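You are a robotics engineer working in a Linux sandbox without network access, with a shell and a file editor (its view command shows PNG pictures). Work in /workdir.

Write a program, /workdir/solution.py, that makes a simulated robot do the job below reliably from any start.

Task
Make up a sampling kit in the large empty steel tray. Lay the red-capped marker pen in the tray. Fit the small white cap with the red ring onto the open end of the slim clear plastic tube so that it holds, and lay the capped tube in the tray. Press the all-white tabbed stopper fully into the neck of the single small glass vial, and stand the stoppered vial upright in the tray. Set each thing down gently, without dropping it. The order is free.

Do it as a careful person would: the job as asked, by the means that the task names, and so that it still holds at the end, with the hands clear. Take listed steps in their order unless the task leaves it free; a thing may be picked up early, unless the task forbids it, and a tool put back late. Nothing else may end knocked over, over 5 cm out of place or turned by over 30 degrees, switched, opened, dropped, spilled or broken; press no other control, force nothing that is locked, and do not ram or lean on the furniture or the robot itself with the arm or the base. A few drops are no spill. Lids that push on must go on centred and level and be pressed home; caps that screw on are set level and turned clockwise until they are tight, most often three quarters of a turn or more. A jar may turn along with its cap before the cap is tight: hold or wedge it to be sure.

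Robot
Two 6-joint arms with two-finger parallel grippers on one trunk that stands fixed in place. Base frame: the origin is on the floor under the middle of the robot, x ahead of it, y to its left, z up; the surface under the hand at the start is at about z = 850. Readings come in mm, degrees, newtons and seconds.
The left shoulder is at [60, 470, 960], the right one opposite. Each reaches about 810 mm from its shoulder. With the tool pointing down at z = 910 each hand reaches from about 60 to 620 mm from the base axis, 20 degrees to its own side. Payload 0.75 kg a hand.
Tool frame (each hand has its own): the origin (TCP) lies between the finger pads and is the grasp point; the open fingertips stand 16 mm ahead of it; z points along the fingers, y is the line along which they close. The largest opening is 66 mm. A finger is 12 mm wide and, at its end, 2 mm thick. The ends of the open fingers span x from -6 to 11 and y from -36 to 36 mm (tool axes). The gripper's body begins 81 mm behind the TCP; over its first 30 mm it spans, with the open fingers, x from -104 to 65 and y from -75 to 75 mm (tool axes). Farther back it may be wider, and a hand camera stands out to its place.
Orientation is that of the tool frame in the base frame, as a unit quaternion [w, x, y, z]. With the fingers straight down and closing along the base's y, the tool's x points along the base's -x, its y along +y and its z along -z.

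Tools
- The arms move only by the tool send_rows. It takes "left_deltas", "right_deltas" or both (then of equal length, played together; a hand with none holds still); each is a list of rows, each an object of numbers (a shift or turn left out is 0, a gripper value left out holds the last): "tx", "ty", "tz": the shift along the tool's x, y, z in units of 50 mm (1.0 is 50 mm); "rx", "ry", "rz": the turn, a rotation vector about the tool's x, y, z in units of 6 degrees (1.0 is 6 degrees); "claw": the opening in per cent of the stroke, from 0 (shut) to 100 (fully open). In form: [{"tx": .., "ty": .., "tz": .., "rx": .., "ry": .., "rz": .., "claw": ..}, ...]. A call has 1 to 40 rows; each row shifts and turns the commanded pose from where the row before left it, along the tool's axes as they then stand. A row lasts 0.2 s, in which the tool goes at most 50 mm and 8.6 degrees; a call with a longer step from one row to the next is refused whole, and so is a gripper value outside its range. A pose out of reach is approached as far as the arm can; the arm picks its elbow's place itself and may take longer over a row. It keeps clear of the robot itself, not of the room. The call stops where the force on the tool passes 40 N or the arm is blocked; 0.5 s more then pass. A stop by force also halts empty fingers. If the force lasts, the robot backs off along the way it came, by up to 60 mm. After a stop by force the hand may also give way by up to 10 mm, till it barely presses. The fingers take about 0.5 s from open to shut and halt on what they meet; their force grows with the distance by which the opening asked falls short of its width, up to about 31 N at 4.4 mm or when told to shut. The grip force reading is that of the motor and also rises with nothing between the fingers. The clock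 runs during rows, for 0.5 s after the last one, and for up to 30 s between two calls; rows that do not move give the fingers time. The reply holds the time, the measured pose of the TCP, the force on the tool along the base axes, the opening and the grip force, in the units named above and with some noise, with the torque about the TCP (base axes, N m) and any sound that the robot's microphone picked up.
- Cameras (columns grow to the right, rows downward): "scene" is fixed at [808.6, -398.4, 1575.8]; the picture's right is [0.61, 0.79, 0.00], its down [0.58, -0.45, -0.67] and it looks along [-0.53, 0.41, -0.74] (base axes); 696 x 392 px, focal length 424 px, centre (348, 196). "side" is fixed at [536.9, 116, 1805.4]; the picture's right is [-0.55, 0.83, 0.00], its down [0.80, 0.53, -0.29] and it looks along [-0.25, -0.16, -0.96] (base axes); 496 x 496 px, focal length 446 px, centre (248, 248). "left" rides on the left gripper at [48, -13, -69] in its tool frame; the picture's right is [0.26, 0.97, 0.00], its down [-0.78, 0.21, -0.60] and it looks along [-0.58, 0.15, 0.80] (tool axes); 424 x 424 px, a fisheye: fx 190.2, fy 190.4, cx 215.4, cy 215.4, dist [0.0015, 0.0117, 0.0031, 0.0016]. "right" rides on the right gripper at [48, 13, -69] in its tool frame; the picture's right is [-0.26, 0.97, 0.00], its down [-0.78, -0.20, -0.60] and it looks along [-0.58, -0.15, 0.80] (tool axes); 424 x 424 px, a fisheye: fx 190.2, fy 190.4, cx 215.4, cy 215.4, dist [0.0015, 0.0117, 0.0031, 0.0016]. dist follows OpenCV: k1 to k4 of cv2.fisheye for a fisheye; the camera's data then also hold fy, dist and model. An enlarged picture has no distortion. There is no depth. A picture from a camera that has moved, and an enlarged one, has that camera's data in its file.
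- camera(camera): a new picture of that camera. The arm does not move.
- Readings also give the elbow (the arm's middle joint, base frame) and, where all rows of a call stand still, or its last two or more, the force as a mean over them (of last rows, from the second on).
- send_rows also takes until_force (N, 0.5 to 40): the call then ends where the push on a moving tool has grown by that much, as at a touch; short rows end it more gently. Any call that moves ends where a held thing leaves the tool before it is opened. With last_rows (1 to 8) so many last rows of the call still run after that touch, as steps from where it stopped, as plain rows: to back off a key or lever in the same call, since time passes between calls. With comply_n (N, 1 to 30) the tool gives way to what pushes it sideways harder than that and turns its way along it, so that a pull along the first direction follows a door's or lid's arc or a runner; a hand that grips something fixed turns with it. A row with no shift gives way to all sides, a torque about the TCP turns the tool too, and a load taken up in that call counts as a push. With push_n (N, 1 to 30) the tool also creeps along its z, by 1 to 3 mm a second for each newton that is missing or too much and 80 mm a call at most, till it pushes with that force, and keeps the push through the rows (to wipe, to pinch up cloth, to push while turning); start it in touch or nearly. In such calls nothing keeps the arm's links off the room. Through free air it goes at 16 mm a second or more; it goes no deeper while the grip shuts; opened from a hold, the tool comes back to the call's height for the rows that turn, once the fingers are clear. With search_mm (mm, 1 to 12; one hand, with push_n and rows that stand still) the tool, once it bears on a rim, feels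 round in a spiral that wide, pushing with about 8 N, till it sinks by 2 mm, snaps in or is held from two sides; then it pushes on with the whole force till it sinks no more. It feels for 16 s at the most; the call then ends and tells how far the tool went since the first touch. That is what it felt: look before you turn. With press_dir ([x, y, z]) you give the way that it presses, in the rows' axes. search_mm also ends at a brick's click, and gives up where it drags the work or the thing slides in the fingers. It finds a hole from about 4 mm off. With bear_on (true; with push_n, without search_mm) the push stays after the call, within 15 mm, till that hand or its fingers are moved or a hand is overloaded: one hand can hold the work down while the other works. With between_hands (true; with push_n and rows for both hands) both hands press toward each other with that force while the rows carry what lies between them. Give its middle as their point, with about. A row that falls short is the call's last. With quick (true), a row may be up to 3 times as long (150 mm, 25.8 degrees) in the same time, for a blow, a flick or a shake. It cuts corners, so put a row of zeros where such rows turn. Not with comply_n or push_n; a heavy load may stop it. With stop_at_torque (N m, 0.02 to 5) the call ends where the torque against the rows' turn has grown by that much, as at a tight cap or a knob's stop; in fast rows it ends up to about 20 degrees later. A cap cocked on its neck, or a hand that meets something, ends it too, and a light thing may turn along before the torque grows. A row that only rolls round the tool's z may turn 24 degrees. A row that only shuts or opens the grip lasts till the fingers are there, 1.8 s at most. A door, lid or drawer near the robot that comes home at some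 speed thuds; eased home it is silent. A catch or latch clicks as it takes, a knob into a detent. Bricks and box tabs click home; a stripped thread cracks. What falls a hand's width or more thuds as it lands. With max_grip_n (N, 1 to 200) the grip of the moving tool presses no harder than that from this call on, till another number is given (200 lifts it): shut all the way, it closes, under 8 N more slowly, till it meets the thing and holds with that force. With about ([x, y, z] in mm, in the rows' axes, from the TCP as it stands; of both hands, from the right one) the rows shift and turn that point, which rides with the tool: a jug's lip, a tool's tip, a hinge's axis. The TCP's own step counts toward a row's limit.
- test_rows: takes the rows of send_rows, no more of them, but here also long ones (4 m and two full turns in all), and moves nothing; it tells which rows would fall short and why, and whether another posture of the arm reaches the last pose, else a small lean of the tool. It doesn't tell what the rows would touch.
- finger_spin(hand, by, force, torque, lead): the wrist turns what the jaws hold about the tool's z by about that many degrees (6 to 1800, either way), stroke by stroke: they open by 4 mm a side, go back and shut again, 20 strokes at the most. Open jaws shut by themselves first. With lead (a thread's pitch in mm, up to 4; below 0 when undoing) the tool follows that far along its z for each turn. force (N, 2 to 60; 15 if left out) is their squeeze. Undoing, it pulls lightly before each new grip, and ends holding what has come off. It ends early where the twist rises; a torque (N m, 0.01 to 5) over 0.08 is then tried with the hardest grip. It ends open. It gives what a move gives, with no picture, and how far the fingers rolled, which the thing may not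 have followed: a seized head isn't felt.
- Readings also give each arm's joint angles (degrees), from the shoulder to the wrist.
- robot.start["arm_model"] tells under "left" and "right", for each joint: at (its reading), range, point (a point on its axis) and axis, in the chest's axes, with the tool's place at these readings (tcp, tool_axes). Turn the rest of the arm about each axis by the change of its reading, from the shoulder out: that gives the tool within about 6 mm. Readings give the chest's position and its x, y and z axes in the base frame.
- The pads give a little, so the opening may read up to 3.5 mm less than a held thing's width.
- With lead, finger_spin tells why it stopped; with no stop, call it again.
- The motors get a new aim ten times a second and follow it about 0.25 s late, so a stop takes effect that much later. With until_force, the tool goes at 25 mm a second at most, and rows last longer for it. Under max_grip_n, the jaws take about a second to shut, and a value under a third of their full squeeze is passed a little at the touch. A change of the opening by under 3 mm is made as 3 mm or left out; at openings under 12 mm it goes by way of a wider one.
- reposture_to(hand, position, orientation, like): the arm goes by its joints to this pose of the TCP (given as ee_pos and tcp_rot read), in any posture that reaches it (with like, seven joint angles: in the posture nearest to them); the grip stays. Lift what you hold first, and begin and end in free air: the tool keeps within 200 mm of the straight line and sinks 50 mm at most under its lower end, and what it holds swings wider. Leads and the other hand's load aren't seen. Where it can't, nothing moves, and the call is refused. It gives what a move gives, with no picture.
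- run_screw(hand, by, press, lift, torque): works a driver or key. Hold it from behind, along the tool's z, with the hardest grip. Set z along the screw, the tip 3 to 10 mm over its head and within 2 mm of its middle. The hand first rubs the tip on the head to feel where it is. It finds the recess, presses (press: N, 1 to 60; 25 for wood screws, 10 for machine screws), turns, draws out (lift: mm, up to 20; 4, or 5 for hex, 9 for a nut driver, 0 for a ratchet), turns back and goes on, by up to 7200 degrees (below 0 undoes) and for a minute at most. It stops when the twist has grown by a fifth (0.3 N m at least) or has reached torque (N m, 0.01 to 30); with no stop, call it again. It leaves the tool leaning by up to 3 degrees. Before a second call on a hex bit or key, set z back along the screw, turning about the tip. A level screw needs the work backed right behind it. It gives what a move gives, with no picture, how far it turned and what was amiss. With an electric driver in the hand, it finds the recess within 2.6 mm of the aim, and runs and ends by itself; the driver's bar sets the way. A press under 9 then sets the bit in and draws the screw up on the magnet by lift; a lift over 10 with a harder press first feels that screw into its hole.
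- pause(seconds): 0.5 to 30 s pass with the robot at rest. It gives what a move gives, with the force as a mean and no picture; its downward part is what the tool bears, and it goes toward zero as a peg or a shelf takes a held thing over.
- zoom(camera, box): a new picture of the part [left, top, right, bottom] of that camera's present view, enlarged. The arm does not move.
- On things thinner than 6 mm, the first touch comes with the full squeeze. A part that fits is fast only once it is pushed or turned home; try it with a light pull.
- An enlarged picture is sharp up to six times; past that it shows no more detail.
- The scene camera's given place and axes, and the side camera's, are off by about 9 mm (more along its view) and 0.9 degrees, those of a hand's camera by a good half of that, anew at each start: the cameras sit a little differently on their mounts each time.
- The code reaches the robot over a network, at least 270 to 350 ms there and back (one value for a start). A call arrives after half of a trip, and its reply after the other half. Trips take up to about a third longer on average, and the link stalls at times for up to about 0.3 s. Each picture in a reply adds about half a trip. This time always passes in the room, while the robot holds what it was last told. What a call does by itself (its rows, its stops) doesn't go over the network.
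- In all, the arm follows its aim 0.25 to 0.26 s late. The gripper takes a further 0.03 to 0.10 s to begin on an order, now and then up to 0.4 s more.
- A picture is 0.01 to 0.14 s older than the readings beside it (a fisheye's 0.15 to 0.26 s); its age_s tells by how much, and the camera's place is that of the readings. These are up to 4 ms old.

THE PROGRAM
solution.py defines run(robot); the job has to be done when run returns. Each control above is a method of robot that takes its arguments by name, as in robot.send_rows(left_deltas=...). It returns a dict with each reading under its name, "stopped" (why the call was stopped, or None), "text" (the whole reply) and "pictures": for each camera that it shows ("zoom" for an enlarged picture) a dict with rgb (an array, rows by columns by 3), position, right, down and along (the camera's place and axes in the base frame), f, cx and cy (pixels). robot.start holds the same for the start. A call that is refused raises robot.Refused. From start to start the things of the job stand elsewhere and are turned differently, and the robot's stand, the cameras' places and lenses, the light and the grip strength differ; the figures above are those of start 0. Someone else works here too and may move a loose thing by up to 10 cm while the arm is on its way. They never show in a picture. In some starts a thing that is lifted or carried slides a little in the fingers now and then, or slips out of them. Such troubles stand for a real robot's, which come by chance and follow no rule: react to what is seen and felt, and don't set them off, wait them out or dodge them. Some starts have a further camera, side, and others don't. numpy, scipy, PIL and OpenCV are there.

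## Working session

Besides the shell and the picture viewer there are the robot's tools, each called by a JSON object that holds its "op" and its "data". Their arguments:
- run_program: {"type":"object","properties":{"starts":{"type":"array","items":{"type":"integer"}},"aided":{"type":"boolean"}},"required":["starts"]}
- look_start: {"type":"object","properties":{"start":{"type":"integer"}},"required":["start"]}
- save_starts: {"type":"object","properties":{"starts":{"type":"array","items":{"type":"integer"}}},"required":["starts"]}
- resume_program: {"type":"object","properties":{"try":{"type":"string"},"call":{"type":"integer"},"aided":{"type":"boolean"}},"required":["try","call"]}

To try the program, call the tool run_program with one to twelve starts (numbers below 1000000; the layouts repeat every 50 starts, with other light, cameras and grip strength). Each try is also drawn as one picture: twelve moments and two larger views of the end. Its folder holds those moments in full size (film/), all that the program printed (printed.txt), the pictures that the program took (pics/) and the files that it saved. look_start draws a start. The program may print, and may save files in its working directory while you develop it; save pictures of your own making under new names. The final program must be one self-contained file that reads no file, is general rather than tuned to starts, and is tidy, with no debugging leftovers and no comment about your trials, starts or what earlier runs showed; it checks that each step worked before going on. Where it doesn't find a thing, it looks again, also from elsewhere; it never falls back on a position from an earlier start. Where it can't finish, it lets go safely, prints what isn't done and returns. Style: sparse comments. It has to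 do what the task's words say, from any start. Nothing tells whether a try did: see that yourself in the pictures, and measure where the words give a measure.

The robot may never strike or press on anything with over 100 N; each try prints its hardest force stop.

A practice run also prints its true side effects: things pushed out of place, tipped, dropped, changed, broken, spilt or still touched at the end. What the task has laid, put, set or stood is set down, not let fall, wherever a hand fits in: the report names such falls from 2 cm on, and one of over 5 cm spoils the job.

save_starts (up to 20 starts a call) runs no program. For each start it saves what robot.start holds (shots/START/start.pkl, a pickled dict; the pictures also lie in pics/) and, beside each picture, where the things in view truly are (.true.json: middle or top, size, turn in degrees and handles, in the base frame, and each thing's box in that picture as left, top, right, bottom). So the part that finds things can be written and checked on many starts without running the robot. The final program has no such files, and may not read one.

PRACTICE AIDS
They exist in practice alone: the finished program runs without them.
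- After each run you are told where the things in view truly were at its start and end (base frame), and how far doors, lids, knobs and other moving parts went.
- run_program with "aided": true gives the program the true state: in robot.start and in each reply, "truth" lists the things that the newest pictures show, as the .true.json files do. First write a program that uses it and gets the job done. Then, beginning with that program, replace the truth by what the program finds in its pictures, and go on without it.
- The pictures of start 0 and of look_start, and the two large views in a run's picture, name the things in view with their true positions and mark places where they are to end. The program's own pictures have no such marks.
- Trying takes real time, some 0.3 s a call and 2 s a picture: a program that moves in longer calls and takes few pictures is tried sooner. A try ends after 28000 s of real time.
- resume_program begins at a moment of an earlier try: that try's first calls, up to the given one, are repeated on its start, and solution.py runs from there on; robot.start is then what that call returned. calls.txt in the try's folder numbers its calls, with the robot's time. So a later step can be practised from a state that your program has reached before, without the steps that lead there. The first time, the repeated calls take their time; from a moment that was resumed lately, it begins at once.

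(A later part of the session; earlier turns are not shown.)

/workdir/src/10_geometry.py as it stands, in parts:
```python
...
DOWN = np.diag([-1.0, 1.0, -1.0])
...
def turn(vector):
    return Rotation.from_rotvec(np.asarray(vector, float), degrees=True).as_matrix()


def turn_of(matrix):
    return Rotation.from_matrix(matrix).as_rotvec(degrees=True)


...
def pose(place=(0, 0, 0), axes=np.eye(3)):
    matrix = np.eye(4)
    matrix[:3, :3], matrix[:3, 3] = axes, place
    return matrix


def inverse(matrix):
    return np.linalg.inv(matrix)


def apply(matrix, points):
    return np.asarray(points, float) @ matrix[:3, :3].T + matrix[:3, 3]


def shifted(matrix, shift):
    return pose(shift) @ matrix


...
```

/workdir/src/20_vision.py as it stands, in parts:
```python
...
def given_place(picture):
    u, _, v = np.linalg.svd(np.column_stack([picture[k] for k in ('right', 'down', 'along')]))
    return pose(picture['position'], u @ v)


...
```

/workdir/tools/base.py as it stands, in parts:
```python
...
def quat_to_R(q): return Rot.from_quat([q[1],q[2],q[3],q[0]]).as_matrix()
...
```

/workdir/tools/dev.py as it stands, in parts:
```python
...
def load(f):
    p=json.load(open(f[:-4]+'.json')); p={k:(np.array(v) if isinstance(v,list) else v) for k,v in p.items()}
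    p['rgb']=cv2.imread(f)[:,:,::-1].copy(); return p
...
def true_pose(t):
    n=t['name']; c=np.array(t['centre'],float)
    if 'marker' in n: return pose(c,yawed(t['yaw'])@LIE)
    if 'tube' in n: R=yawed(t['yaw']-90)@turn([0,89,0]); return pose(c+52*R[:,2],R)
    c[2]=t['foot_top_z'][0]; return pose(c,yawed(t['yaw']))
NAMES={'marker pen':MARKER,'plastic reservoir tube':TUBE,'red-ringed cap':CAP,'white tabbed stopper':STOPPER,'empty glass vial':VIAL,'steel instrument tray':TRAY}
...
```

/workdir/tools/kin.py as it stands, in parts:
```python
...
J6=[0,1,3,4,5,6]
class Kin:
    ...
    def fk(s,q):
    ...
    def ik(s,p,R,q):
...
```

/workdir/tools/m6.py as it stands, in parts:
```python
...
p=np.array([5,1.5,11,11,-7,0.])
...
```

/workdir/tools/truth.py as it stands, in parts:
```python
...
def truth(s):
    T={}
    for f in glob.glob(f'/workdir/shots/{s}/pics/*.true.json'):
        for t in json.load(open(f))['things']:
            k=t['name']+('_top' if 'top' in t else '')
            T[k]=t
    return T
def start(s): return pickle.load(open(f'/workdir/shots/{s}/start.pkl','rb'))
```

```bash
cd /workdir && cat tools/dev.py tools/truth.py tools/kin.py tools/logw.py tools/base.py tools/mont.py solution.py
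```

```text
import sys,glob,json,pickle,time; sys.path.insert(0,'/workdir/tools')
import os
for _f in sorted(glob.glob('/workdir/src/*.py')): exec(compile(open(_f).read(),_f,'exec'),globals())
from mont import mont
np.set_printoptions(precision=2,suppress=True,linewidth=200)
def load(f):
    p=json.load(open(f[:-4]+'.json')); p={k:(np.array(v) if isinstance(v,list) else v) for k,v in p.items()}
    p['rgb']=cv2.imread(f)[:,:,::-1].copy(); return p
def stretch(im):
    lo,hi=np.percentile(im,[0.5,99.8]); return np.clip((im.astype(float)-lo)/(hi-lo)*255,0,255).astype(np.uint8)
def draw(view,items,s=2,crop=None,hidden=None):
    im=cv2.resize(stretch(view.data['rgb'][:,:,::-1]),None,fx=s,fy=s,interpolation=cv2.INTER_CUBIC); allp=[]
    for k,(shape,place) in enumerate(items):
        px=outline(view,shape,place)[1]; allp.append(px)
        for p in px:
            if abs(p).max()<5000: cv2.circle(im,tuple(int(round(x*16)) for x in ((p+.5)*s-.5)),18,[(0,255,0),(0,255,255),(255,0,255),(255,255,0)][k%4],-1,cv2.LINE_AA,4)
    if crop is not None:
        p=np.vstack(allp)*s; c=(p.min(0)+p.max(0))/2; w=(p.max(0)-p.min(0)).max()/2*(1+crop)
        im=cv2.getRectSubPix(im,(int(2*w),int(2*w)),tuple(c))
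    return im
def true_things(r):
    return {t['name']:t for t in r['truth'] if 'centre' in t}
LIE=turn([0,90,0])
def true_pose(t):
    n=t['name']; c=np.array(t['centre'],float)
    if 'marker' in n: return pose(c,yawed(t['yaw'])@LIE)
    if 'tube' in n: R=yawed(t['yaw']-90)@turn([0,89,0]); return pose(c+52*R[:,2],R)
    c[2]=t['foot_top_z'][0]; return pose(c,yawed(t['yaw']))
NAMES={'marker pen':MARKER,'plastic reservoir tube':TUBE,'red-ringed cap':CAP,'white tabbed stopper':STOPPER,'empty glass vial':VIAL,'steel instrument tray':TRAY}
def quat_R(q): return Rotation.from_quat([q[1],q[2],q[3],q[0]]).as_matrix()
def run_pics(run):
    "(log index, file) for each picture"
    L=pickle.load(open(f'{run}/log.pkl','rb')); fs=sorted(f for f in glob.glob(f'{run}/pics/*.png') if not os.path.basename(f).startswith('000'))
    idx=[i for i,l in enumerate(L) if i and l[2]['pics']]
    assert len(idx)==len(fs),(len(idx),len(fs))
    return L,list(zip(idx,fs))
import json,glob,pickle,numpy as np
def truth(s):
    T={}
    for f in glob.glob(f'/workdir/shots/{s}/pics/*.true.json'):
        for t in json.load(open(f))['things']:
            k=t['name']+('_top' if 'top' in t else '')
            T[k]=t
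    return T
def start(s): return pickle.load(open(f'/workdir/shots/{s}/start.pkl','rb'))
import numpy as np
from scipy.spatial.transform import Rotation as Rot
J6=[0,1,3,4,5,6]
class Kin:
    def __init__(s,start,h):
        m=start['arm_model'][h]; c=np.array(start['chest position'])
        s.at=np.array(m['at'])[J6]; s.pt=np.array(m['point'])[J6]+c; a=np.array(m['axis'])[J6]; s.ax=a/np.linalg.norm(a,axis=1)[:,None]
        s.p=np.array(m['tcp'])+c; u,_,v=np.linalg.svd(np.array(m['tool_axes']).T); s.R=u@v
    def fk(s,q):
        R=np.eye(3);t=np.zeros(3);A=[];P=[]
        for j in range(6):
            A.append(R@s.ax[j]);P.append(R@s.pt[j]+t)
            r=Rot.from_rotvec(s.ax[j]*np.radians(q[j]-s.at[j])).as_matrix()
            t=t+R@(s.pt[j]-r@s.pt[j]);R=R@r
        p=R@s.p+t
        J=np.vstack([np.array([np.cross(a,p-o) for a,o in zip(A,P)]).T,np.array(A).T])
        return p,R@s.R,J
    def ik(s,p,R,q):
        q=np.array(q,float)
        for i in range(30):
            a,B,J=s.fk(q)
            e=np.r_[p-a,Rot.from_matrix(R@B.T).as_rotvec()]
            d=np.degrees(np.linalg.solve(J,e)); q+=d/max(1,abs(d).max()/15)
            if abs(d).max()<1e-4: break
        return q

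class Log:
    def __init__(s,robot):
        s.r=robot; s.start=robot.start; s.Refused=robot.Refused; s.log=[]; s.tag=None
        s.add('start',{},robot.start)
    def add(s,n,k,r):
        d={a:b for a,b in r.items() if a!='pictures'}
        d['pics']={c:{a:b for a,b in p.items() if a!='rgb'} for c,p in r.get('pictures',{}).items()}
        s.log.append((n,k,d,s.tag))
    def __getattr__(s,n):
        def f(**k):
            r=getattr(s.r,n)(**k); s.add(n,k,r); return r
        return f
    def save(s): pickle.dump(s.log,open('log.pkl','wb'))
import numpy as np, cv2, pickle, json
from scipy.spatial.transform import Rotation as Rot

def quat_to_R(q): return Rot.from_quat([q[1],q[2],q[3],q[0]]).as_matrix()
def project(pic,P):
    P=np.atleast_2d(np.asarray(P,float))-pic['position']
    x,y,z=P@pic['right'],P@pic['down'],P@pic['along']
    if pic.get('model')=='fisheye':
        r=np.hypot(x,y)+1e-9; t=np.arctan2(r,z); k=pic['dist']
        td=t*(1+k[0]*t**2+k[1]*t**4+k[2]*t**6+k[3]*t**8)
        return np.c_[pic['cx']+pic['f']*td*x/r,pic['cy']+pic['fy']*td*y/r]
    return np.c_[pic['cx']+pic['f']*x/z,pic['cy']+pic['f']*y/z]
DOWN=np.diag([-1.,1,-1])
def Rz(d): return Rot.from_euler('z',d,degrees=True).as_matrix()
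def Ry(d): return Rot.from_euler('y',d,degrees=True).as_matrix()
def Rx(d): return Rot.from_euler('x',d,degrees=True).as_matrix()
def rows_between(p0,R0,p1,R1,step=25,ang=5,claw=None):
    rv=Rot.from_matrix(R0.T@R1).as_rotvec(degrees=True)
    n=int(max(1,np.ceil(np.linalg.norm(p1-p0)/step),np.ceil(np.linalg.norm(rv)/ang)))
    rows=[];R=R0
    for i in range(n):
        d=R.T@(p1-p0)/n/50; r=rv/n/6
        row=dict(tx=d[0],ty=d[1],tz=d[2],rx=r[0],ry=r[1],rz=r[2])
        row={k:float(v) for k,v in row.items()}
        if claw is not None: row['claw']=claw
        rows.append(row); R=R@Rot.from_rotvec(rv/n,degrees=True).as_matrix()
    return rows
import sys,cv2,numpy as np
def mont(ims,cols,out,size=None,labels=None):
    if size: ims=[cv2.resize(i,(int(i.shape[1]*size/i.shape[0]),size),interpolation=cv2.INTER_AREA if size<i.shape[0] else cv2.INTER_CUBIC) for i in ims]
    h=max(i.shape[0] for i in ims);w=max(i.shape[1] for i in ims)
    rows=(len(ims)+cols-1)//cols
    M=np.zeros((rows*h,cols*w,3),np.uint8)
    for k,i in enumerate(ims):
        if i.ndim==2: i=np.dstack([i]*3)
        M[k//cols*h:k//cols*h+i.shape[0],k%cols*w:k%cols*w+i.shape[1]]=i
        if labels: cv2.putText(M,str(labels[k]),(k%cols*w+3,k//cols*h+14),0,0.45,(0,255,255),1)
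    cv2.imwrite(out,M)
if __name__=='__main__':
    out,cols,size=sys.argv[1],int(sys.argv[2]),int(sys.argv[3])
    fs=sys.argv[4:]
    mont([cv2.imread(f) for f in fs],cols,out,size or None,[f.split('/')[-1][:-4] for f in fs])
import numpy as np, cv2, pickle, json
from scipy.spatial.transform import Rotation as Rot

def quat_to_R(q): return Rot.from_quat([q[1],q[2],q[3],q[0]]).as_matrix()
def project(pic,P):
    P=np.atleast_2d(np.asarray(P,float))-pic['position']
    x,y,z=P@pic['right'],P@pic['down'],P@pic['along']
    if pic.get('model')=='fisheye':
        r=np.hypot(x,y)+1e-9; t=np.arctan2(r,z); k=pic['dist']
        td=t*(1+k[0]*t**2+k[1]*t**4+k[2]*t**6+k[3]*t**8)
        return np.c_[pic['cx']+pic['f']*td*x/r,pic['cy']+pic['fy']*td*y/r]
    return np.c_[pic['cx']+pic['f']*x/z,pic['cy']+pic['f']*y/z]
DOWN=np.diag([-1.,1,-1])
def Rz(d): return Rot.from_euler('z',d,degrees=True).as_matrix()
def Ry(d): return Rot.from_euler('y',d,degrees=True).as_matrix()
def Rx(d): return Rot.from_euler('x',d,degrees=True).as_matrix()
def rows_between(p0,R0,p1,R1,step=25,ang=5,claw=None):
    rv=Rot.from_matrix(R0.T@R1).as_rotvec(degrees=True)
    n=int(max(1,np.ceil(np.linalg.norm(p1-p0)/step),np.ceil(np.linalg.norm(rv)/ang)))
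    rows=[];R=R0
    for i in range(n):
        d=R.T@(p1-p0)/n/50; r=rv/n/6
        row=dict(tx=d[0],ty=d[1],tz=d[2],rx=r[0],ry=r[1],rz=r[2])
        row={k:float(v) for k,v in row.items()}
        if claw is not None: row['claw']=claw
        rows.append(row); R=R@Rot.from_rotvec(rv/n,degrees=True).as_matrix()
    return rows
import numpy as np
from scipy.spatial.transform import Rotation as Rot
J6=[0,1,3,4,5,6]
class Kin:
    def __init__(s,start,h):
        m=start['arm_model'][h]; c=np.array(start['chest position'])
        s.at=np.array(m['at'])[J6]; s.pt=np.array(m['point'])[J6]+c; a=np.array(m['axis'])[J6]; s.ax=a/np.linalg.norm(a,axis=1)[:,None]
        s.p=np.array(m['tcp'])+c; u,_,v=np.linalg.svd(np.array(m['tool_axes']).T); s.R=u@v
    def fk(s,q):
        R=np.eye(3);t=np.zeros(3);A=[];P=[]
        for j in range(6):
            A.append(R@s.ax[j]);P.append(R@s.pt[j]+t)
            r=Rot.from_rotvec(s.ax[j]*np.radians(q[j]-s.at[j])).as_matrix()
            t=t+R@(s.pt[j]-r@s.pt[j]);R=R@r
        p=R@s.p+t
        J=np.vstack([np.array([np.cross(a,p-o) for a,o in zip(A,P)]).T,np.array(A).T])
        return p,R@s.R,J
    def ik(s,p,R,q):
        q=np.array(q,float)
        for i in range(30):
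            a,B,J=s.fk(q)
            e=np.r_[p-a,Rot.from_matrix(R@B.T).as_rotvec()]
            d=np.degrees(np.linalg.solve(J,e)); q+=d/max(1,abs(d).max()/15)
            if abs(d).max()<1e-4: break
        return q

class Log:
    def __init__(s,robot):
        s.r=robot; s.start=robot.start; s.Refused=robot.Refused; s.log=[]; s.tag=None
        s.add('start',{},robot.start)
    def add(s,n,k,r):
        d={a:b for a,b in r.items() if a!='pictures'}
        d['pics']={c:{a:b for a,b in p.items() if a!='rgb'} for c,p in r.get('pictures',{}).items()}
        s.log.append((n,k,d,s.tag))
    def __getattr__(s,n):
        def f(**k):
            r=getattr(s.r,n)(**k); s.add(n,k,r); return r
        return f
    def save(s): pickle.dump(s.log,open('log.pkl','wb'))

def run(robot):
    robot=Log(robot)
    s=robot.start
    cmd={h:(np.array(s[h+'_ee_pos']),quat_to_R(s[h+'_tcp_rot'])) for h in('left','right')}
    def go(h,p,R,still=0,**k):
        p=np.array(p,float)
        rows=rows_between(*cmd[h],p,R,**k)+[{}]*still
        r=robot.send_rows(**{h+'_deltas':rows}); cmd[h]=(p,R)
        return r
    try:
        go('left',[330,200,1000],DOWN); go('right',[330,-250,1000],DOWN)
        for cl in (100,50,0):
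            r=robot.send_rows(left_deltas=[{'claw':cl}]*5,right_deltas=[{'claw':cl}]*5)
            print(cl,r['left_width'],r['right_width'],r['right_grip_force'])
            for h in cmd: robot.zoom(camera=h,box=[125,110,305,290])
    finally: robot.save()
```

View /workdir/start0/pics/000_scene.png

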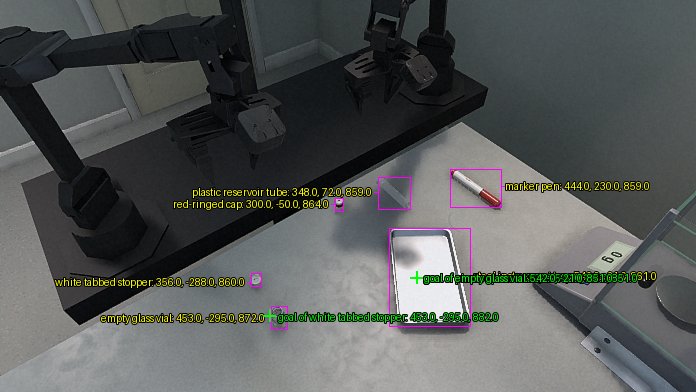

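```bash
cd /workdir && cat tools/m6.py tools/an3.py && python3 -c "
import sys; sys.path.insert(0,'tools')
from truth import *
import pprint
s=start(0)
pprint.pprint(s['arm_model'],width=200,compact=True)
pprint.pprint(truth(0),width=200,compact=True)
print({k:{a:b for a,b in p.items() if a!='rgb'} for k,p in s['pictures'].items()})
"
```

```text
from dev import *
from scipy.optimize import least_squares
def mount(pic,r,h):
    return inverse(pose(r[h+'_ee_pos'],quat_R(r[h+'_tcp_rot'])))@given_place(pic)
def fingers(p,w):
    cx,by,ax,ay,ex,ey=p; dx=-cx; W=[]
    for s in(-1,1):
        y=s*w/2
        A,B,C,D,E=(ax,y+s*ay,-10),(cx,y+s*by,16),(cx,y,16),(dx,y,16),(ex,y+s*ey,-4)
        W+=[([A,B],LIGHT,(1,s,0)),([B,C],LIGHT,(0,0,1)),([C,D],LIGHT,(0,-s,.3)),([D,E],LIGHT,(-1,-s,0))]
    return Shape(wires=W,step=1)
D=[]
p=np.array([5,1.5,11,11,-7,0.])
for s in range(6):
    L,P=run_pics(f'runs/007_start{s}')
    for k,h in enumerate(('left','right')):
        vs=[]
        for j,w in ((0,66),(1,33)):
            i,f=P[2*j+k]; r=[l[2] for l in L[:i] if l[0]=='send_rows'][-1]; pic=load(f)
            vs.append((View(pic,mount(pic,r,h)),w))
        v=vs[0][0]; g=np.arange(-12,13,8)
        c=sweep(v,fingers(p,66),[pose([x,y,z]) for x in g for y in g for z in np.arange(-15,16,3)],8,0.7)
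        T=fit(v,fingers(p,66),c[0][1],10,.05,reaches=(12,12,10,8,8,6))
        D.append([vs,T])
        if s<2: print(h,v.place[:3].round(4))
for it,reach in enumerate((25,20,15,10,8,6,4,3,3,2)):
    sh={w:fingers(p,w) for w in(66,33)}; obs=[]
    for k,(vs,T) in enumerate(D):
        for v,w in vs:
            pts,px,n,cu=outline(v,sh[w],T); off,sure=nearest_edges(v,px,n,cu,reach)
            r=sh[w].rows; seg=np.r_[0,np.cumsum(abs(np.diff(r[:,3:6],axis=0)).sum(1)>1e-6)]
            obs.append((k,v,w,px+off[:,None]*n,sure,seg))
    def res(x):
        out=[]; cx,by,ax,ay,ex,ey=x[:6]; dx=-cx
        for k,v,w,px,sure,seg in obs:
            ends=[]
            for s in(-1,1):
                y=s*w/2; Q=[(ax,y+s*ay,-10),(cx,y+s*by,16),(cx,y,16),(dx,y,16),(ex,y+s*ey,-4)]; ends+=list(zip(Q,Q[1:]))
            e=v.project(apply(pose(x[6+6*k:9+6*k],turn(x[9+6*k:12+6*k])),np.array(ends)))
            n=unit(e[:,1]-e[:,0])[:,::-1]*[1,-1]
            out.append(np.sum((px-e[seg,0])*n[seg],1)*sure)
        return np.r_[np.concatenate(out),x[6:].reshape(-1,6)[:,3:].ravel()/.4]
    r=least_squares(res,np.r_[p[:6],np.concatenate([np.r_[T[:3,3],turn_of(T[:3,:3])] for _,T in D])],loss='cauchy',f_scale=reach/3)
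    p=r.x[:6]
    for k,d in enumerate(D): d[1]=pose(r.x[6+6*k:9+6*k],turn(r.x[9+6*k:12+6*k]))
print(p,np.median(abs(r.fun))); X=r.x[6:].reshape(-1,6); print(X,X.mean(0),X.std(0))
for vs,T in D: print(round(support(vs[0][0],fingers(p,66),T),2),end=' ')
mont([draw(v,[(fingers(p,w),T)],1) for vs,T in D[:4] for v,w in vs],4,'v/a.png')
import truth
O=[]
for s in range(30):
    st=truth.start(s)
    for h in('left','right'):
        pic=st['pictures'][h]; v=View(pic,mount(pic,st,h)); rng=np.random.default_rng(0)
        F=[fit(v,fingers(p,66),pose(rng.normal(0,5,3)),10,.05,reaches=(12,10,8,6,4,2)) for _ in range(12)]
        S=[support(v,fingers(p,66),f) for f in F]
        if max(S)>.7: O.append(F[np.argmax(S)][:3,3])
print(len(O),np.mean(O,0),np.std(O,0),np.max(np.abs(O),0))
import sys; sys.path.insert(0,'tools')
from base import *; from kin import *
np.set_printoptions(precision=2,suppress=True,linewidth=200)
im=np.full((900,1500,3),255,np.uint8)
for f,cols in (('runs/005_start0/log.pkl',((0,0,255),(255,0,0))),('runs/005_start11/log.pkl',((0,160,255),(255,160,0)))):
  L=pickle.load(open(f,'rb'))
  K=Kin(L[0][2],'right')
  Q=[];C=[];X=[]
  for i,(n,k,r,tag) in enumerate(L):
    if n!='send_rows' or tag[0]!='right': continue
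    qr=np.array(r['right_joint angles'])[J6]
    p=np.array(r['right_ee_pos']); R=quat_to_R(r['right_tcp_rot'])
    q=K.ik(p,R,qr); qc=K.ik(tag[1],tag[2],qr)
    Q.append(q);C.append(qc);w=p-200*R[:,2];X.append(np.hypot(*(w-[60,-470,0])[:2]))
  Q,C,X=map(np.array,(Q,C,X))
  D=np.diff(Q,axis=0);E=(C-Q)[1:];X=X[1:]
  for j in range(6):
    ox,oy=j%3*500,j//3*450+225
    cv2.line(im,(ox,oy),(ox+490,oy),(0,0,0)); cv2.putText(im,f'j{j}',(ox+5,oy-200),0,.6,(0,0,0))
    for y in(-2,-1,1,2): cv2.line(im,(ox,oy-y*70),(ox+490,oy-y*70),(200,200,200))
    for d,e,x in zip(D[:,j],E[:,j],X):
        if abs(d)>0.4: cv2.circle(im,(ox+int((x-150)),oy-int(e*70)),3,cols[int(d>0)],-1)
    print(j,[ (np.median(E[(D[:,j]*sg>.4)&(abs(D[:,j])<5),j]).round(2),np.std(E[(D[:,j]*sg>.4)&(abs(D[:,j])<5),j]).round(2)) for sg in(-1,1)])
cv2.imwrite('v/b.png',im)
{'left': {'at': [61.31, 23.6, 0.0, 55.54, 0.08, 101.57, 61.11],
          'axis': [[0.0, 0.0, -1.0], [0.8772, 0.4801, 0.0], [0.0, 0.0, 0.0], [0.8772, 0.4801, 0.0], [-0.4715, 0.8615, -0.1884], [0.8774, 0.4798, -0.0013], [0.0072, -0.0104, 0.9999]],
          'point': [[60.0, 470.0, -48.1], [60.0, 470.0, 0.0], [60.0, 470.0, 0.0], [143.9, 316.8, 251.1], [238.1, 144.5, 288.7], [285.3, 58.3, 307.6], [284.5, 59.4, 202.8]],
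          'range': [[-175.0, 175.0], [-104.0, 70.0], [0.0, 0.0], [2.0, 178.0], [-175.0, 175.0], [-105.0, 126.0], [-175.0, 175.0]],
          'slides': [False, False, False, False, False, False, False],
          'tcp': [283.9, 60.4, 107.9],
          'tool_axes': [[-1.0, 0.0029, 0.0064], [0.0029, 0.9999, 0.0103], [-0.0064, 0.0104, -0.9999]]},
 'right': {'at': [37.98, -2.2, 0.0, 79.86, 0.12, 102.99, 37.82],
           'axis': [[0.0, 0.0, 1.0], [-0.6154, 0.7882, 0.0], [0.0, 0.0, 0.0], [-0.6154, 0.7882, 0.0], [0.77, 0.6012, 0.2138], [-0.6157, 0.7879, 0.002], [-0.0101, -0.0054, -0.9999]],
           'point': [[60.0, -470.0, -48.0], [60.0, -470.0, 0.0], [60.0, -470.0, 0.0], [97.8, -440.5, 302.1], [251.8, -320.2, 344.8], [328.8, -260.1, 366.2], [327.8, -260.7, 261.5]],
           'range': [[-175.0, 175.0], [-104.0, 70.0], [0.0, 0.0], [2.0, 178.0], [-175.0, 175.0], [-105.0, 126.0], [-175.0, 175.0]],
           'slides': [False, False, False, False, False, False, False],
           'tcp': [326.9, -261.2, 166.5],
           'tool_axes': [[-1.0, -0.0024, 0.0093], [-0.0025, 1.0, -0.0054], [-0.0093, -0.0054, -0.9999]]}}
{'empty glass vial': {'box': [30, 179, 50, 198], 'centre': [453.0, -295.0, 872.0], 'foot_top_z': [850.0, 895.0], 'name': 'empty glass vial', 'size': [24.0, 24.0, 45.0], 'tilt': 0, 'yaw': -68.0},
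 'marker pen': {'box': [257, 240, 277, 272], 'centre': [444.0, 230.0, 859.0], 'foot_top_z': [850.0, 868.0], 'name': 'marker pen', 'size': [135.0, 20.0, 18.0], 'tilt': 0, 'yaw': 2.0},
 'plastic reservoir tube': {'box': [203, 150, 233, 208],
                            'centre': [348.0, 72.0, 859.0],
                            'foot_top_z': [845.0, 874.0],
                            'name': 'plastic reservoir tube',
                            'size': [29.0, 21.0, 104.0],
                            'tilt': 89,
                            'yaw': -91.0},
 'red-ringed cap': {'box': [136, 129, 152, 143], 'centre': [300.0, -50.0, 864.0], 'foot_top_z': [850.0, 878.0], 'name': 'red-ringed cap', 'size': [18.0, 18.0, 28.0], 'tilt': 0, 'yaw': -90.0},
 'steel instrument tray': {'box': [114, 209, 199, 288],
                           'centre': [542.0, -21.0, 861.0],
                           'foot_top_z': [850.0, 872.0],
                           'name': 'steel instrument tray',
                           'size': [207.0, 127.0, 22.0],
                           'tilt': 0,
                           'yaw': -36.0},
 'steel instrument tray_top': {'name': 'steel instrument tray', 'size': [196.0, 116.0], 'top': [542.0, -21.0, 851.0], 'yaw': -36.0},
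 'vial neck_top': {'name': 'vial neck', 'size': [14.0, 14.0], 'top': [453.0, -295.0, 882.0], 'yaw': -68.0},
 'white tabbed stopper': {'box': [35, 139, 47, 152],
                          'centre': [356.0, -288.0, 860.0],
                          'foot_top_z': [850.0, 870.0],
                          'name': 'white tabbed stopper',
                          'size': [20.0, 20.0, 20.0],
                          'tilt': 0,
                          'yaw': 42.0}}
{'scene': {'position': array([ 808.6, -398.4, 1575.8]), 'right': array([0.6125, 0.7905, 0.    ]), 'down': array([ 0.5844, -0.4528, -0.6734]), 'along': array([-0.5323,  0.4124, -0.7393]), 'f': 423.7, 'cx': 348.0, 'cy': 196.0, 'age_s': 0.099}, 'right': {'position': array([ 280.5, -248. , 1196.5]), 'right': array([ 0.2543,  0.9671, -0.0089]), 'down': array([ 0.7819, -0.2001,  0.5903]), 'along': array([ 0.5692, -0.1571, -0.8071]), 'f': 190.2, 'cx': 215.4, 'cy': 215.4, 'fy': 190.4, 'dist': array([0.0015, 0.0117, 0.0031, 0.0016]), 'model': 'fisheye', 'age_s': 0.245}, 'left': {'position': array([ 236.1,   47.3, 1136.8]), 'right': array([-0.2524,  0.9676,  0.0104]), 'down': array([0.7804, 0.1972, 0.5933]), 'along': array([ 0.5721,  0.1579, -0.8049]), 'f': 190.2, 'cx': 215.4, 'cy': 215.4, 'fy': 190.4, 'dist': array([0.0015, 0.0117, 0.0031, 0.0016]), 'model': 'fisheye', 'age_s': 0.21}, 'side': {'position': array([ 536.9,  116. , 1805.4]), 'right': array([-0.5533,  0.833 ,  0.    ]), 'down': array([ 0.7961,  0.5288, -0.2944]), 'along': array([-0.2453, -0.1629, -0.9557]), 'f': 446.5, 'cx': 248.0, 'cy': 248.0, 'age_s': 0.122}}
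```

```bash
cd /workdir && cat > tools/an4.py <<'EOF'
import sys; sys.path.insert(0,'tools')
from base import *; from kin import *
import truth
np.set_printoptions(precision=3,suppress=True,linewidth=200)
for f in ('runs/005_start0/log.pkl','runs/005_start11/log.pkl'):
  L=pickle.load(open(f,'rb'))
  K=Kin(L[0][2],'right'); E=[];T=[];X=[]
  for i,(n,k,r,tag) in enumerate(L):
    if n!='send_rows' or tag[0]!='right': continue
    qr=np.array(r['right_joint angles'])[J6]
    p=np.array(r['right_ee_pos']); R=quat_to_R(r['right_tcp_rot'])
    q=K.ik(p,R,qr); qc=K.ik(tag[1],tag[2],qr)
    J=K.fk(q)[2]
    T.append(J.T@np.r_[np.array(r['right_force'])/1000,r['right_moment']]); E.append(qc-q)
    w=p-200*R[:,2];X.append(np.hypot(*(w-[60,-470,0])[:2]))
  E,T,X=map(np.array,(E,T,X))
  for j in range(6):
    A=np.c_[np.radians(E[:,j]),np.ones(len(E)),X-350]; c=np.linalg.lstsq(A,T[:,j],rcond=None)[0]
    print(j,c,np.std(T[:,j]-A@c).round(3),np.std(T[:,j]).round(3))
print(L[5][2]['text'])
for s in range(0,30,3):
    st=truth.start(s); m=st['arm_model']['left']; P=np.array(m['point'])
    print(s,st['chest position'],P[1],np.linalg.norm(P[3]-P[1]).round(1),np.linalg.norm(P[5]-P[3]).round(1),np.linalg.norm(m['tcp']-P[5]).round(1),st['left_ee_pos'],st['right_ee_pos'],st['left_tcp_rot'])
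print(st.keys())
EOF
python3 tools/an4.py
```

```text
0 [-82.921   0.005  -0.001] 0.602 0.68
1 [12.57   0.57   0.005] 1.501 1.546
2 [-463.582    0.347    0.03 ] 2.471 4.91
3 [-2.629  0.065 -0.   ] 0.26 0.261
4 [40.296 -0.441  0.014] 3.045 3.148
5 [-0.373 -0.     0.   ] 0.036 0.036
0 [-60.133  -0.05   -0.   ] 0.607 0.643
1 [3.209 0.39  0.004] 1.565 1.586
2 [-318.605   -0.24     0.017] 3.383 4.653
3 [-0.231  0.006  0.   ] 0.229 0.229
4 [-19.557  -0.775   0.013] 2.881 2.982
5 [ 0.462 -0.004 -0.   ] 0.042 0.042
t: 8.6
left_ee_pos: [251.1, 327.8, 1048.0]
left_tcp_rot: [-0.001, -0.001, 1.0, -0.004]
left_force: [7.3, -6.1, 4.7]
left_moment: [0.06, -0.05, 0.01]
left_width: 66.0
left_grip_force: 0.1
left_joint angles: [36.3, -23.0, 0.0, 115.2, 0.5, 87.6, 36.3]
left_elbow: [10.0, 507.2, 1259.1]
right_ee_pos: [429.8, -194.7, 943.2]
right_tcp_rot: [-0.002, -0.184, 0.983, 0.0]
right_force: [-13.5, -10.5, -1.4]
right_moment: [-0.23, 0.39, -0.05]
right_width: 66.0
right_grip_force: 0.0
right_joint angles: [36.6, 22.6, 0.0, 81.1, 0.1, 76.4, 15.4]
right_elbow: [197.2, -368.1, 1214.1]
right joints allow a turn about the tool's z of: [160.0, -190.0]
chest position: [-0.1, 0.1, 960.2]
chest axes: [[1.0, 0.0, 0.0], [0.0, 1.0, 0.0], [0.0, 0.0, 1.0]]
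0 [0.0, -0.0, 960.1] [ 60. 470.   0.] 305.9 300.0 199.7 [284.0, 60.4, 1067.8] [326.9, -261.2, 1126.5] [-0.003, 0.002, 1.0, 0.005]
3 [-0.0, 0.0, 960.0] [ 60. 470.   0.] 305.9 300.0 199.7 [281.2, 73.4, 1067.9] [305.5, -179.6, 1114.3] [-0.002, 0.001, 1.0, 0.005]
6 [0.0, 0.0, 960.0] [ 60. 470.   0.] 305.9 299.9 199.7 [300.8, 186.6, 1124.0] [278.9, -79.0, 1068.6] [-0.003, 0.001, 1.0, 0.003]
9 [-0.2, 0.1, 960.0] [ 60. 470.   0.] 305.8 300.0 199.8 [309.1, 173.7, 1068.5] [279.6, -78.6, 1068.6] [-0.004, 0.0, 1.0, 0.004]
12 [0.1, 0.1, 960.0] [ 60. 470.   0.] 305.9 299.9 199.7 [288.4, 34.6, 1067.5] [290.1, -203.9, 1137.2] [-0.003, 0.001, 1.0, 0.006]
15 [-0.0, -0.2, 959.9] [ 60. 470.   0.] 305.9 300.0 199.7 [265.7, 117.4, 1068.1] [306.5, -177.3, 1068.9] [-0.003, -0.001, 1.0, 0.005]
18 [0.1, 0.1, 960.0] [ 60. 470.   0.] 305.9 300.0 199.7 [287.5, 43.2, 1067.2] [311.4, -279.5, 1136.8] [-0.003, 0.001, 1.0, 0.006]
21 [-0.2, -0.1, 960.0] [ 60. 470.   0.] 305.8 300.1 199.8 [304.5, 181.7, 1122.9] [280.9, -71.2, 1067.2] [-0.004, 0.001, 1.0, 0.003]
24 [-0.0, 0.0, 960.3] [ 60. 470.   0.] 305.9 300.0 199.8 [286.4, 46.3, 1091.2] [404.9, -436.6, 1092.9] [-0.003, 0.001, 1.0, 0.007]
27 [-0.1, -0.2, 960.2] [ 60. 470.   0.] 305.9 300.0 199.7 [283.4, 63.2, 1067.6] [360.2, -348.1, 1069.4] [-0.003, 0.0, 1.0, 0.006]
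dict_keys(['stopped', 'text', 't', 'left_ee_pos', 'left_tcp_rot', 'left_force', 'left_moment', 'left_width', 'left_grip_force', 'left_joint angles', 'left_elbow', 'right_ee_pos', 'right_tcp_rot', 'right_force', 'right_moment', 'right_width', 'right_grip_force', 'right_joint angles', 'right_elbow', 'chest position', 'chest axes', 'pictures', 'arm_model'])
```

```bash
cd /workdir && cat tools/an2.py tools/meas.py tools/m5.py | head -120; ls runs/*/ | head -80; python3 - <<'EOF'
import sys; sys.path.insert(0,'tools')
from dev import *
import truth,itertools
D={}
for s in range(30):
    T=truth.truth(s); N=[n for n in NAMES if n in T]
    def pts(n):
        t=T[n]; P=true_pose(t)
        if 'marker' in n: return apply(P,[[0,0,z] for z in np.linspace(-67,67,20)])[:,:2],9
        if 'tube' in n: return apply(P,[[0,0,z] for z in np.linspace(-104,0,20)])[:,:2],10
        if 'tray' in n: return apply(P,TRAY.rows[:,:3])[:,:2],0
        return P[None,:2,3],11
    for a,b in itertools.combinations(N,2):
        (p,r),(q,r2)=pts(a),pts(b); D.setdefault((a[-8:],b[-8:]),[]).append(np.linalg.norm(p[:,None]-q,axis=2).min()-r-r2)
for k,v in D.items(): print(k,np.sort(v)[:6].round())
EOF
```

```text
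import sys; sys.path.insert(0,'tools')
from base import *; from kin import *
np.set_printoptions(precision=2,suppress=True,linewidth=200)
L=pickle.load(open(sys.argv[1],'rb'))
K=Kin(L[0][2],'right')
Q=[];C=[];F=[];Js=[];QR=[]
for i,(n,k,r,tag) in enumerate(L[:127]):
    if n!='send_rows' or tag[0]!='right': continue
    qr=np.array(r['right_joint angles'])[J6]
    p=np.array(r['right_ee_pos']); R=quat_to_R(r['right_tcp_rot'])
    q=K.ik(p,R,qr); qc=K.ik(tag[1],tag[2],qr)
    Q.append(q);C.append(qc);QR.append(qr);F.append(np.r_[r.get('right_mean force',r['right_force']),r['right_moment']]);Js.append(K.fk(q)[2])
Q,C,F,QR=map(np.array,(Q,C,F,QR))
W,H=1500,200
im=np.full((H*5,W,3),255,np.uint8)
for k,j in enumerate([0,1,2,4,5]):
    lo=min(Q[:,j].min(),C[:,j].min());hi=max(Q[:,j].max(),C[:,j].max())
    for A,col in((C,(255,0,0)),(Q,(0,0,255)),(QR,(0,160,0))):
        pts=np.c_[np.arange(len(A))*12+10,k*H+H-5-(A[:,j]-lo)/(hi-lo)*(H-10)].astype(np.int32)
        cv2.polylines(im,[pts],False,col,1,cv2.LINE_AA)
        for p in pts: cv2.circle(im,tuple(map(int,p)),2,col,-1)
    cv2.putText(im,f'j{j} {lo:.1f}..{hi:.1f}',(W-200,k*H+20),0,.5,(0,0,0))
cv2.imwrite('v/a.png',im)
print(np.diff(Q[:,0])[:45]); print(np.diff(QR[:,0])[:45]); print(np.diff(C[:,0])[:45])
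print(np.diff(QR[:,1])[:45]);print(np.diff(QR[:,2])[:45]);print(np.diff(QR[:,4])[:45])
print(L[127][2]['text'][-900:]); print(L[127][2]['stopped'])
import sys; sys.path.insert(0,'/workdir/tools')
from base import *
from mont import mont
from scipy import ndimage as ndi, optimize as opt
np.set_printoptions(precision=2,suppress=True,linewidth=200)
def load(f):
    p=json.load(open(f[:-4]+'.json')); p={k:(np.array(v) if isinstance(v,list) else v) for k,v in p.items()}
    p['rgb']=cv2.imread(f)[:,:,::-1].copy(); return p
def ray(p,u,v):
    d=p['right']*(u-p['cx'])/p['f']+p['down']*(v-p['cy'])/p['f']+p['along']; return d/np.linalg.norm(d)
def stretch(im):
    lo,hi=np.percentile(im,[0.5,99.8]); return np.clip((im.astype(float)-lo)/(hi-lo)*255,0,255).astype(np.uint8)
def side_view(p,C,zr=(-6,52),w=17,s=14):
    C=np.array(C,float); d=C-p['position']; d/=np.linalg.norm(d)
    ex=np.cross(d,[0,0,1]); ex/=np.linalg.norm(ex); ey=np.cross(ex,d)
    X,Y=np.meshgrid(np.arange(-w,w,1/s),np.arange(zr[1],zr[0],-1/s))
    P=C+X[...,None]*ex+Y[...,None]*ey
    uv=project(p,P.reshape(-1,3)).reshape(X.shape+(2,)).astype(np.float32)
    im=stretch(cv2.remap(p['rgb'],uv[...,0],uv[...,1],cv2.INTER_CUBIC,borderMode=cv2.BORDER_REPLICATE))[:,:,::-1].copy()
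    for y in range(zr[0]+1,zr[1]): cv2.line(im,(0,int((zr[1]-y)*s)),(14 if y%5==0 else 6,int((zr[1]-y)*s)),(0,255,255))
    for x in range(-w,w): cv2.line(im,(int((x+w)*s),0),(int((x+w)*s),14 if x%5==0 else 6),(0,255,255))
    print('elev',np.degrees(np.arcsin(-d[2])))
    return im
from dev import *
from scipy.optimize import least_squares
def mount(pic,r,h):
    return inverse(pose(r[h+'_ee_pos'],quat_R(r[h+'_tcp_rot'])))@given_place(pic)
def fingers(p,w):
    cx,by,ax,ay,ex,dx=p; W=[]
    for s in(-1,1):
        y=s*w/2
        A,B,C,D,E=(ax,y+s*ay,-10),(cx,y+s*by,16),(cx,y,16),(dx,y,16),(ex,y,-14)
        W+=[([A,B],LIGHT,(1,s,0)),([B,C],LIGHT,(0,0,1)),([C,D],LIGHT,(0,-s,.3)),([D,E],LIGHT,(-1,-s,0))]
    return Shape(wires=W,step=1)
D=[]
p=np.array([5,1.5,11,11,-7,-5.])
for s in range(6):
    L,P=run_pics(f'runs/007_start{s}')
    for k,h in enumerate(('left','right')):
        vs=[]
        for j,w in ((0,66),(1,33)):
            i,f=P[2*j+k]; r=[l[2] for l in L[:i] if l[0]=='send_rows'][-1]; pic=load(f)
            vs.append((View(pic,mount(pic,r,h)),w))
        v=vs[0][0]; g=np.arange(-12,13,8)
        c=sweep(v,fingers(p,66),[pose([x,y,z]) for x in g for y in g for z in np.arange(-15,16,3)],8,0.7)
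        T=fit(v,fingers(p,66),c[0][1],10,.05,reaches=(12,12,10,8,8,6))
        D.append([vs,T])
        if s<2: print(h,v.place[:3].round(4))
for it,reach in enumerate((25,20,15,10,8,6,4,3,3,2)):
    sh={w:fingers(p,w) for w in(66,33)}; obs=[]
    for k,(vs,T) in enumerate(D):
        for v,w in vs:
            pts,px,n,cu=outline(v,sh[w],T); off,sure=nearest_edges(v,px,n,cu,reach)
            r=sh[w].rows; seg=np.r_[0,np.cumsum(abs(np.diff(r[:,3:6],axis=0)).sum(1)>1e-6)]
            obs.append((k,v,w,px+off[:,None]*n,sure,seg))
    def res(x):
        out=[]; cx,by,ax,ay,ex=x[:5]; dx=-cx
        for k,v,w,px,sure,seg in obs:
            ends=[]
            for s in(-1,1):
                y=s*w/2; Q=[(ax,y+s*ay,-10),(cx,y+s*by,16),(cx,y,16),(dx,y,16),(ex,y,-14)]; ends+=list(zip(Q,Q[1:]))
            e=v.project(apply(pose(x[5+6*k:8+6*k],turn(x[8+6*k:11+6*k])),np.array(ends)))
            n=unit(e[:,1]-e[:,0])[:,::-1]*[1,-1]
            out.append(np.sum((px-e[seg,0])*n[seg],1)*sure)
        return np.r_[np.concatenate(out),x[5:].reshape(-1,6)[:,3:].ravel()/.4]
    r=least_squares(res,np.r_[p[:5],np.concatenate([np.r_[T[:3,3],turn_of(T[:3,:3])] for _,T in D])],loss='cauchy',f_scale=reach/3)
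    p=np.r_[r.x[:5],-r.x[0]]
    for k,d in enumerate(D): d[1]=pose(r.x[5+6*k:8+6*k],turn(r.x[8+6*k:11+6*k]))
print(p,np.median(abs(r.fun))); X=r.x[5:].reshape(-1,6); print(X,X.mean(0),X.std(0))
for vs,T in D: print(round(support(vs[0][0],fingers(p,66),T),2),end=' ')
mont([draw(v,[(fingers(p,w),T)],1) for vs,T in D[:4] for v,w in vs],4,'v/a.png')
import truth
O=[]
for s in range(30):
    st=truth.start(s)
    for h in('left','right'):
        pic=st['pictures'][h]; v=View(pic,mount(pic,st,h)); rng=np.random.default_rng(0)
        F=[fit(v,fingers(p,66),pose(rng.normal(0,5,3)),10,.05,reaches=(12,10,8,6,4,2)) for _ in range(12)]
        S=[support(v,fingers(p,66),f) for f in F]
        if max(S)>.7: O.append(F[np.argmax(S)][:3,3])
print(len(O),np.mean(O,0),np.std(O,0),np.max(np.abs(O),0))
runs/003_start1/:
calls.txt
film
film.png
pics
printed.txt
solution.py

runs/004_start1/:
calls.txt
film
film.png
log.pkl
pics
printed.txt
solution.py

runs/005_start0/:
calls.txt
film
film.png
log.pkl
pics
printed.txt
solution.py

runs/005_start11/:
calls.txt
film
film.png
log.pkl
pics
printed.txt
solution.py

runs/006_start13/:
calls.txt
film
film.png
log.pkl
pics
printed.txt
solution.py

runs/007_start0/:
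calls.txt
film
film.png
log.pkl
pics
printed.txt
solution.py

runs/007_start1/:
calls.txt
film
film.png
log.pkl
pics
printed.txt
solution.py

runs/007_start2/:
calls.txt
film
film.png
log.pkl
pics
printed.txt
solution.py

runs/007_start3/:
calls.txt
film
film.png
log.pkl
pics
printed.txt
solution.py

('rker pen', 'oir tube') [19. 22. 28. 31. 39. 41.]
('rker pen', 'nged cap') [146. 168. 183. 183. 184. 184.]
('rker pen', ' stopper') [178. 202. 229. 230. 236. 250.]
('rker pen', 'ass vial') [200. 214. 260. 267. 295. 300.]
('rker pen', 'ent tray') [21. 38. 40. 48. 62. 64.]
('oir tube', 'nged cap') [102. 102. 102. 102. 102. 102.]
('oir tube', ' stopper') [ 78.  86. 110. 147. 150. 153.]
('oir tube', 'ass vial') [100. 113. 182. 187. 207. 215.]
('oir tube', 'ent tray') [15. 33. 33. 36. 43. 46.]
('nged cap', ' stopper') [23. 26. 27. 31. 35. 40.]
('nged cap', 'ass vial') [ 27.  62.  64.  67. 101. 111.]
('nged cap', 'ent tray') [ 69.  79. 100. 122. 123. 126.]
(' stopper', 'ass vial') [57. 63. 69. 71. 75. 76.]
(' stopper', 'ent tray') [28. 71. 81. 84. 84. 95.]
('ass vial', 'ent tray') [31. 34. 52. 65. 69. 71.]
```

```bash
cd /workdir && mkdir -p exp && cat > src/40_arm.py <<'EOF'


# The arms. The hand's frame has the tool's axes and lies midway between the fingertips.

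STROKE = 66.0


class Chain:
    """An arm's joints: azimuth, lean of the upper arm, elbow, forearm roll, wrist pitch and wrist roll."""
    LOW = np.array([-150, -60, 22, -150, 16, -165])
    HIGH = np.array([150, 76, 155, 150, 118, 165])

    def __init__(self, start, side):
        model = start['arm_model'][side]
        points = np.array([model['point'][k] for k in (1, 3, 5)] + [model['tcp']]) + start['chest position']
        self.shoulder = points[0]
        self.upper, self.fore, self.hand = np.linalg.norm(np.diff(points, axis=0), axis=1)

    def links(self, q):
        """Axes and far end of the upper arm, the forearm and the hand."""
        upper = Rotation.from_euler('ZY', q[..., :2], degrees=True).as_matrix()
        fore = upper @ turn(q[..., 2:3] * [0, 1, 0])
        hand = fore @ Rotation.from_euler('ZYZ', q[..., 3:], degrees=True).as_matrix()
        elbow = self.shoulder + self.upper * upper[..., 2]
        wrist = elbow + self.fore * fore[..., 2]
        return (upper, elbow), (fore, wrist), (hand, wrist + self.hand * hand[..., 2])

    def forward(self, q):
        return pose(*self.links(q)[2][::-1])

    def solve(self, place):
        x, y, z = np.moveaxis(place[..., :3, 3] - self.hand * place[..., :3, 2] - self.shoulder, -1, 0)
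        cosine = (x * x + y * y + z * z - self.upper ** 2 - self.fore ** 2) / (2 * self.upper * self.fore)
        bend, azimuth = np.arccos(np.clip(cosine, -1, 1)), np.arctan2(y, x)
        lean = np.arctan2(np.hypot(x, y), z) - np.arctan2(np.sin(bend), self.upper / self.fore + np.cos(bend))
        fore = Rotation.from_euler('ZY', np.stack([azimuth, lean + bend], -1)).as_matrix()
        m = np.swapaxes(fore, -1, -2) @ place[..., :3, :3]
        return np.degrees(np.stack([azimuth, lean, bend, np.arctan2(m[..., 1, 2], m[..., 0, 2]),
                                    np.arccos(np.clip(m[..., 2, 2], -1, 1)),
                                    np.arctan2(m[..., 2, 1], -m[..., 2, 0])], -1))

    def play(self, q):
        """By how much each joint's command leads it at rest, and by how much more when it moves."""
        radius = np.linalg.norm((self.links(q)[1][1] - self.shoulder)[:2])
        return (np.array([0, (240 - radius) / 260, 0, 0, 0, 0]),
                np.array([0.13, np.interp(radius, [270, 440], [0.85, 1.2]), 0.45, 0.18, 0.18, 0.18]))


class Arm:
    def __init__(self, robot, side):
        self.robot, self.side = robot, side
        self.chain = Chain(robot.start, side)
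        self.bias, self.tips = np.zeros(6), pose([2.8, 0, 15])
        self.note(robot.start)
        self.nominal = inverse(self.chain.forward(self.joints)) @ given_place(robot.start['pictures'][side])
        self.mount = inverse(self.tips) @ self.nominal

    def note(self, reply):
        axes = Rotation.from_quat(np.roll(reply[self.side + '_tcp_rot'], -1)).as_matrix()
        self.joints = self.chain.solve(pose(reply[self.side + '_ee_pos'], axes))
        self.width = reply[self.side + '_width']
        self.force = np.array(reply.get(self.side + '_mean force', reply[self.side + '_force']))

    def hand_at(self, joints):
        return self.chain.forward(joints + self.bias) @ self.tips

    def joints_for(self, hand):
        return self.chain.solve(hand @ inverse(self.tips)) - self.bias

    @property
    def hand(self):
        return self.hand_at(self.joints)

    def send(self, rows, **options):
        for first in range(0, len(rows), 40):
            reply = self.robot.send_rows(**{self.side + '_deltas': rows[first:first + 40]}, **options)
            self.note(reply)
            if reply['stopped']:
                break
        return reply

    def rows(self, aims):
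        places = self.chain.forward(np.array(aims))
        steps = inverse(places[:-1]) @ places[1:]
        values = np.hstack([steps[:, :3, 3] / 50, turn_of(steps[:, :3, :3]) / 6])
        return [dict(zip(('tx', 'ty', 'tz', 'rx', 'ry', 'rz'), row)) for row in values.tolist()]

    def follow(self, path, gain=1.0, rest=3):
        """Leads each joint by its friction's play, then eases off so that the next move starts from slack."""
        aims = [self.joints + self.chain.play(self.joints)[0]]
        for before, q in zip([self.joints, *path], path):
            sag, play = self.chain.play(q)
            aims.append(q + sag + gain * play * np.clip((q - before) / 0.02, -1, 1))
        return self.send(self.rows(aims + aims[-1:] * rest + [q + sag]))

    def straight(self, goal, step):
        start = self.hand
        shift, rotation = goal[:3, 3] - start[:3, 3], turn_of(goal[:3, :3] @ start[:3, :3].T)
        count = int(max(np.linalg.norm(shift) / step, np.linalg.norm(rotation) / 4)) + 1
        share = np.arange(1, count + 1)[:, None] / count
        return self.joints_for(pose(start[:3, 3] + share * shift, turn(share * rotation) @ start[:3, :3]))

    def swing(self, goal):
        end = self.joints_for(goal)
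        trial = self.chain.forward(np.linspace(self.joints, end, 21))
        steps = inverse(trial[:-1]) @ trial[1:]
        count = int(20 * max(np.linalg.norm(steps[:, :3, 3], axis=1).max() / 30,
                             np.linalg.norm(turn_of(steps[:, :3, :3]), axis=1).max() / 6.5)) + 1
        return np.linspace(self.joints, end, count + 1)[1:]

    def open(self, width, **options):
        return self.send([{'claw': 100 * width / STROKE}] * 3, **options)
EOF
python3 - <<'EOF'
import re
s=open('/workdir/src/10_geometry.py').read()
s=s.replace('''    matrix = np.eye(4)
    matrix[:3, :3], matrix[:3, 3] = axes, place
''','''    matrix = np.zeros(np.broadcast_shapes(np.shape(place)[:-1], np.shape(axes)[:-2]) + (4, 4))
    matrix[..., :3, :3], matrix[..., :3, 3], matrix[..., 3, 3] = axes, place, 1
''')
open('/workdir/src/10_geometry.py','w').write(s)
EOF
cat > tools/harness.py <<'EOF'


# ---- dev harness ----
import pickle
class Log:
    def __init__(s,robot):
        s.r=robot; s.start=robot.start; s.Refused=robot.Refused; s.log=[]; s.tag=None; s.truth={}
        s.add('start',{},robot.start)
    def add(s,n,k,r):
        d={a:b for a,b in r.items() if a!='pictures'}
        d['pics']={c:{a:b for a,b in p.items() if a!='rgb'} for c,p in r.get('pictures',{}).items()}
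        for t in r.get('truth') or []:
            if 'centre' in t: s.truth[t['name']]=t
        s.log.append((n,k,d,s.tag))
    def __getattr__(s,n):
        def f(**k):
            r=getattr(s.r,n)(**k); s.add(n,k,r); return r
        return f
    def save(s): pickle.dump(s.log,open('log.pkl','wb'))
np.set_printoptions(precision=2,suppress=True,linewidth=200)
_run=run
def run(robot):
    robot=Log(robot)
    try: _run(robot)
    finally: robot.save()
EOF
cat > tools/build.py <<'EOF'
import sys,glob
args=[a for a in sys.argv[1:] if not a.startswith('-')]
fs=sorted(glob.glob('/workdir/src/*.py'))+args
if '--final' not in sys.argv: fs.append('/workdir/tools/harness.py')
s=''.join(open(f).read() for f in fs)
compile(s,'solution.py','exec'); open('/workdir/solution.py','w').write(s); print(len(s.splitlines()),'lines')
EOF
cat > exp/e1.py <<'EOF'

def run(robot):
    L,R=Arm(robot,'left'),Arm(robot,'right')
    L.follow(L.swing(pose([280,420,1100],DOWN)))
    rng=np.random.default_rng(0)
    a=R
    for p in ([250,-250,950],[350,-150,950],[450,-250,950],[350,0,950]):
        g=pose(p,DOWN)
        a.follow(a.swing(g))
        for k in range(10):
            E=[]
            for it in range(3):
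                robot.tag=('fine',g,it)
                a.follow(a.straight(g,10)); E.append(a.hand[:3,3]-g[:3,3])
            print(p,k,np.linalg.norm(E,axis=1),E[-1])
            g=shifted(pose(p,DOWN),rng.normal(0,1,3)*(8 if k%2 else 1.5))
    robot.tag=None
EOF
python3 tools/build.py exp/e1.py && python3 - <<'EOF'
import sys; sys.path.insert(0,'/workdir/tools')
from dev import *
import truth
st=truth.start(0)
class Rb: start=st
for h in('left','right'):
    a=Arm(Rb,h); print(a.joints,st[h+'_joint angles'],a.chain.forward(a.joints)[:3,3],st[h+'_ee_pos']); print(a.nominal)
    print(a.rows(np.vstack([a.joints,a.swing(pose([280,420*(1 if h=='left' else -1),1100],DOWN))]))[0])
EOF
```

```text
468 lines
[-61.32  34.78  44.43  -0.03 101.46 -61.09] [61.3, 23.6, 0.0, 55.5, 0.1, 101.6, 61.1] [ 284.    60.4 1067.8] [284.0, 60.4, 1067.8]
[[  0.26  -0.78  -0.58  48.26]
 [  0.97   0.21   0.15 -12.6 ]
 [  0.    -0.6    0.8  -68.84]
 [  0.     0.     0.     1.  ]]
{'tx': -0.28834530092782074, 'ty': 0.47413411121658894, 'tz': -0.17013270669889152, 'rx': 0.008946880623430688, 'ry': 0.0010773987188266666, 'rz': -0.002356563206287907}
[ 38.03   8.98  68.71   0.01 102.88  37.92] [38.0, -2.2, 0.0, 79.9, 0.1, 103.0, 37.8] [ 326.9 -261.2 1126.5] [326.9, -261.2, 1126.5]
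[[ -0.26  -0.78  -0.58  46.93]
 [  0.97  -0.21  -0.15  12.87]
 [  0.    -0.6    0.8  -69.7 ]
 [  0.     0.     0.     1.  ]]
{'tx': 0.007460764046592203, 'ty': -0.5240101681278759, 'tz': -0.016615405740840288, 'rx': -0.012419156558395194, 'ry': -0.007948253686765066, 'rz': 0.00270969853931142}
```

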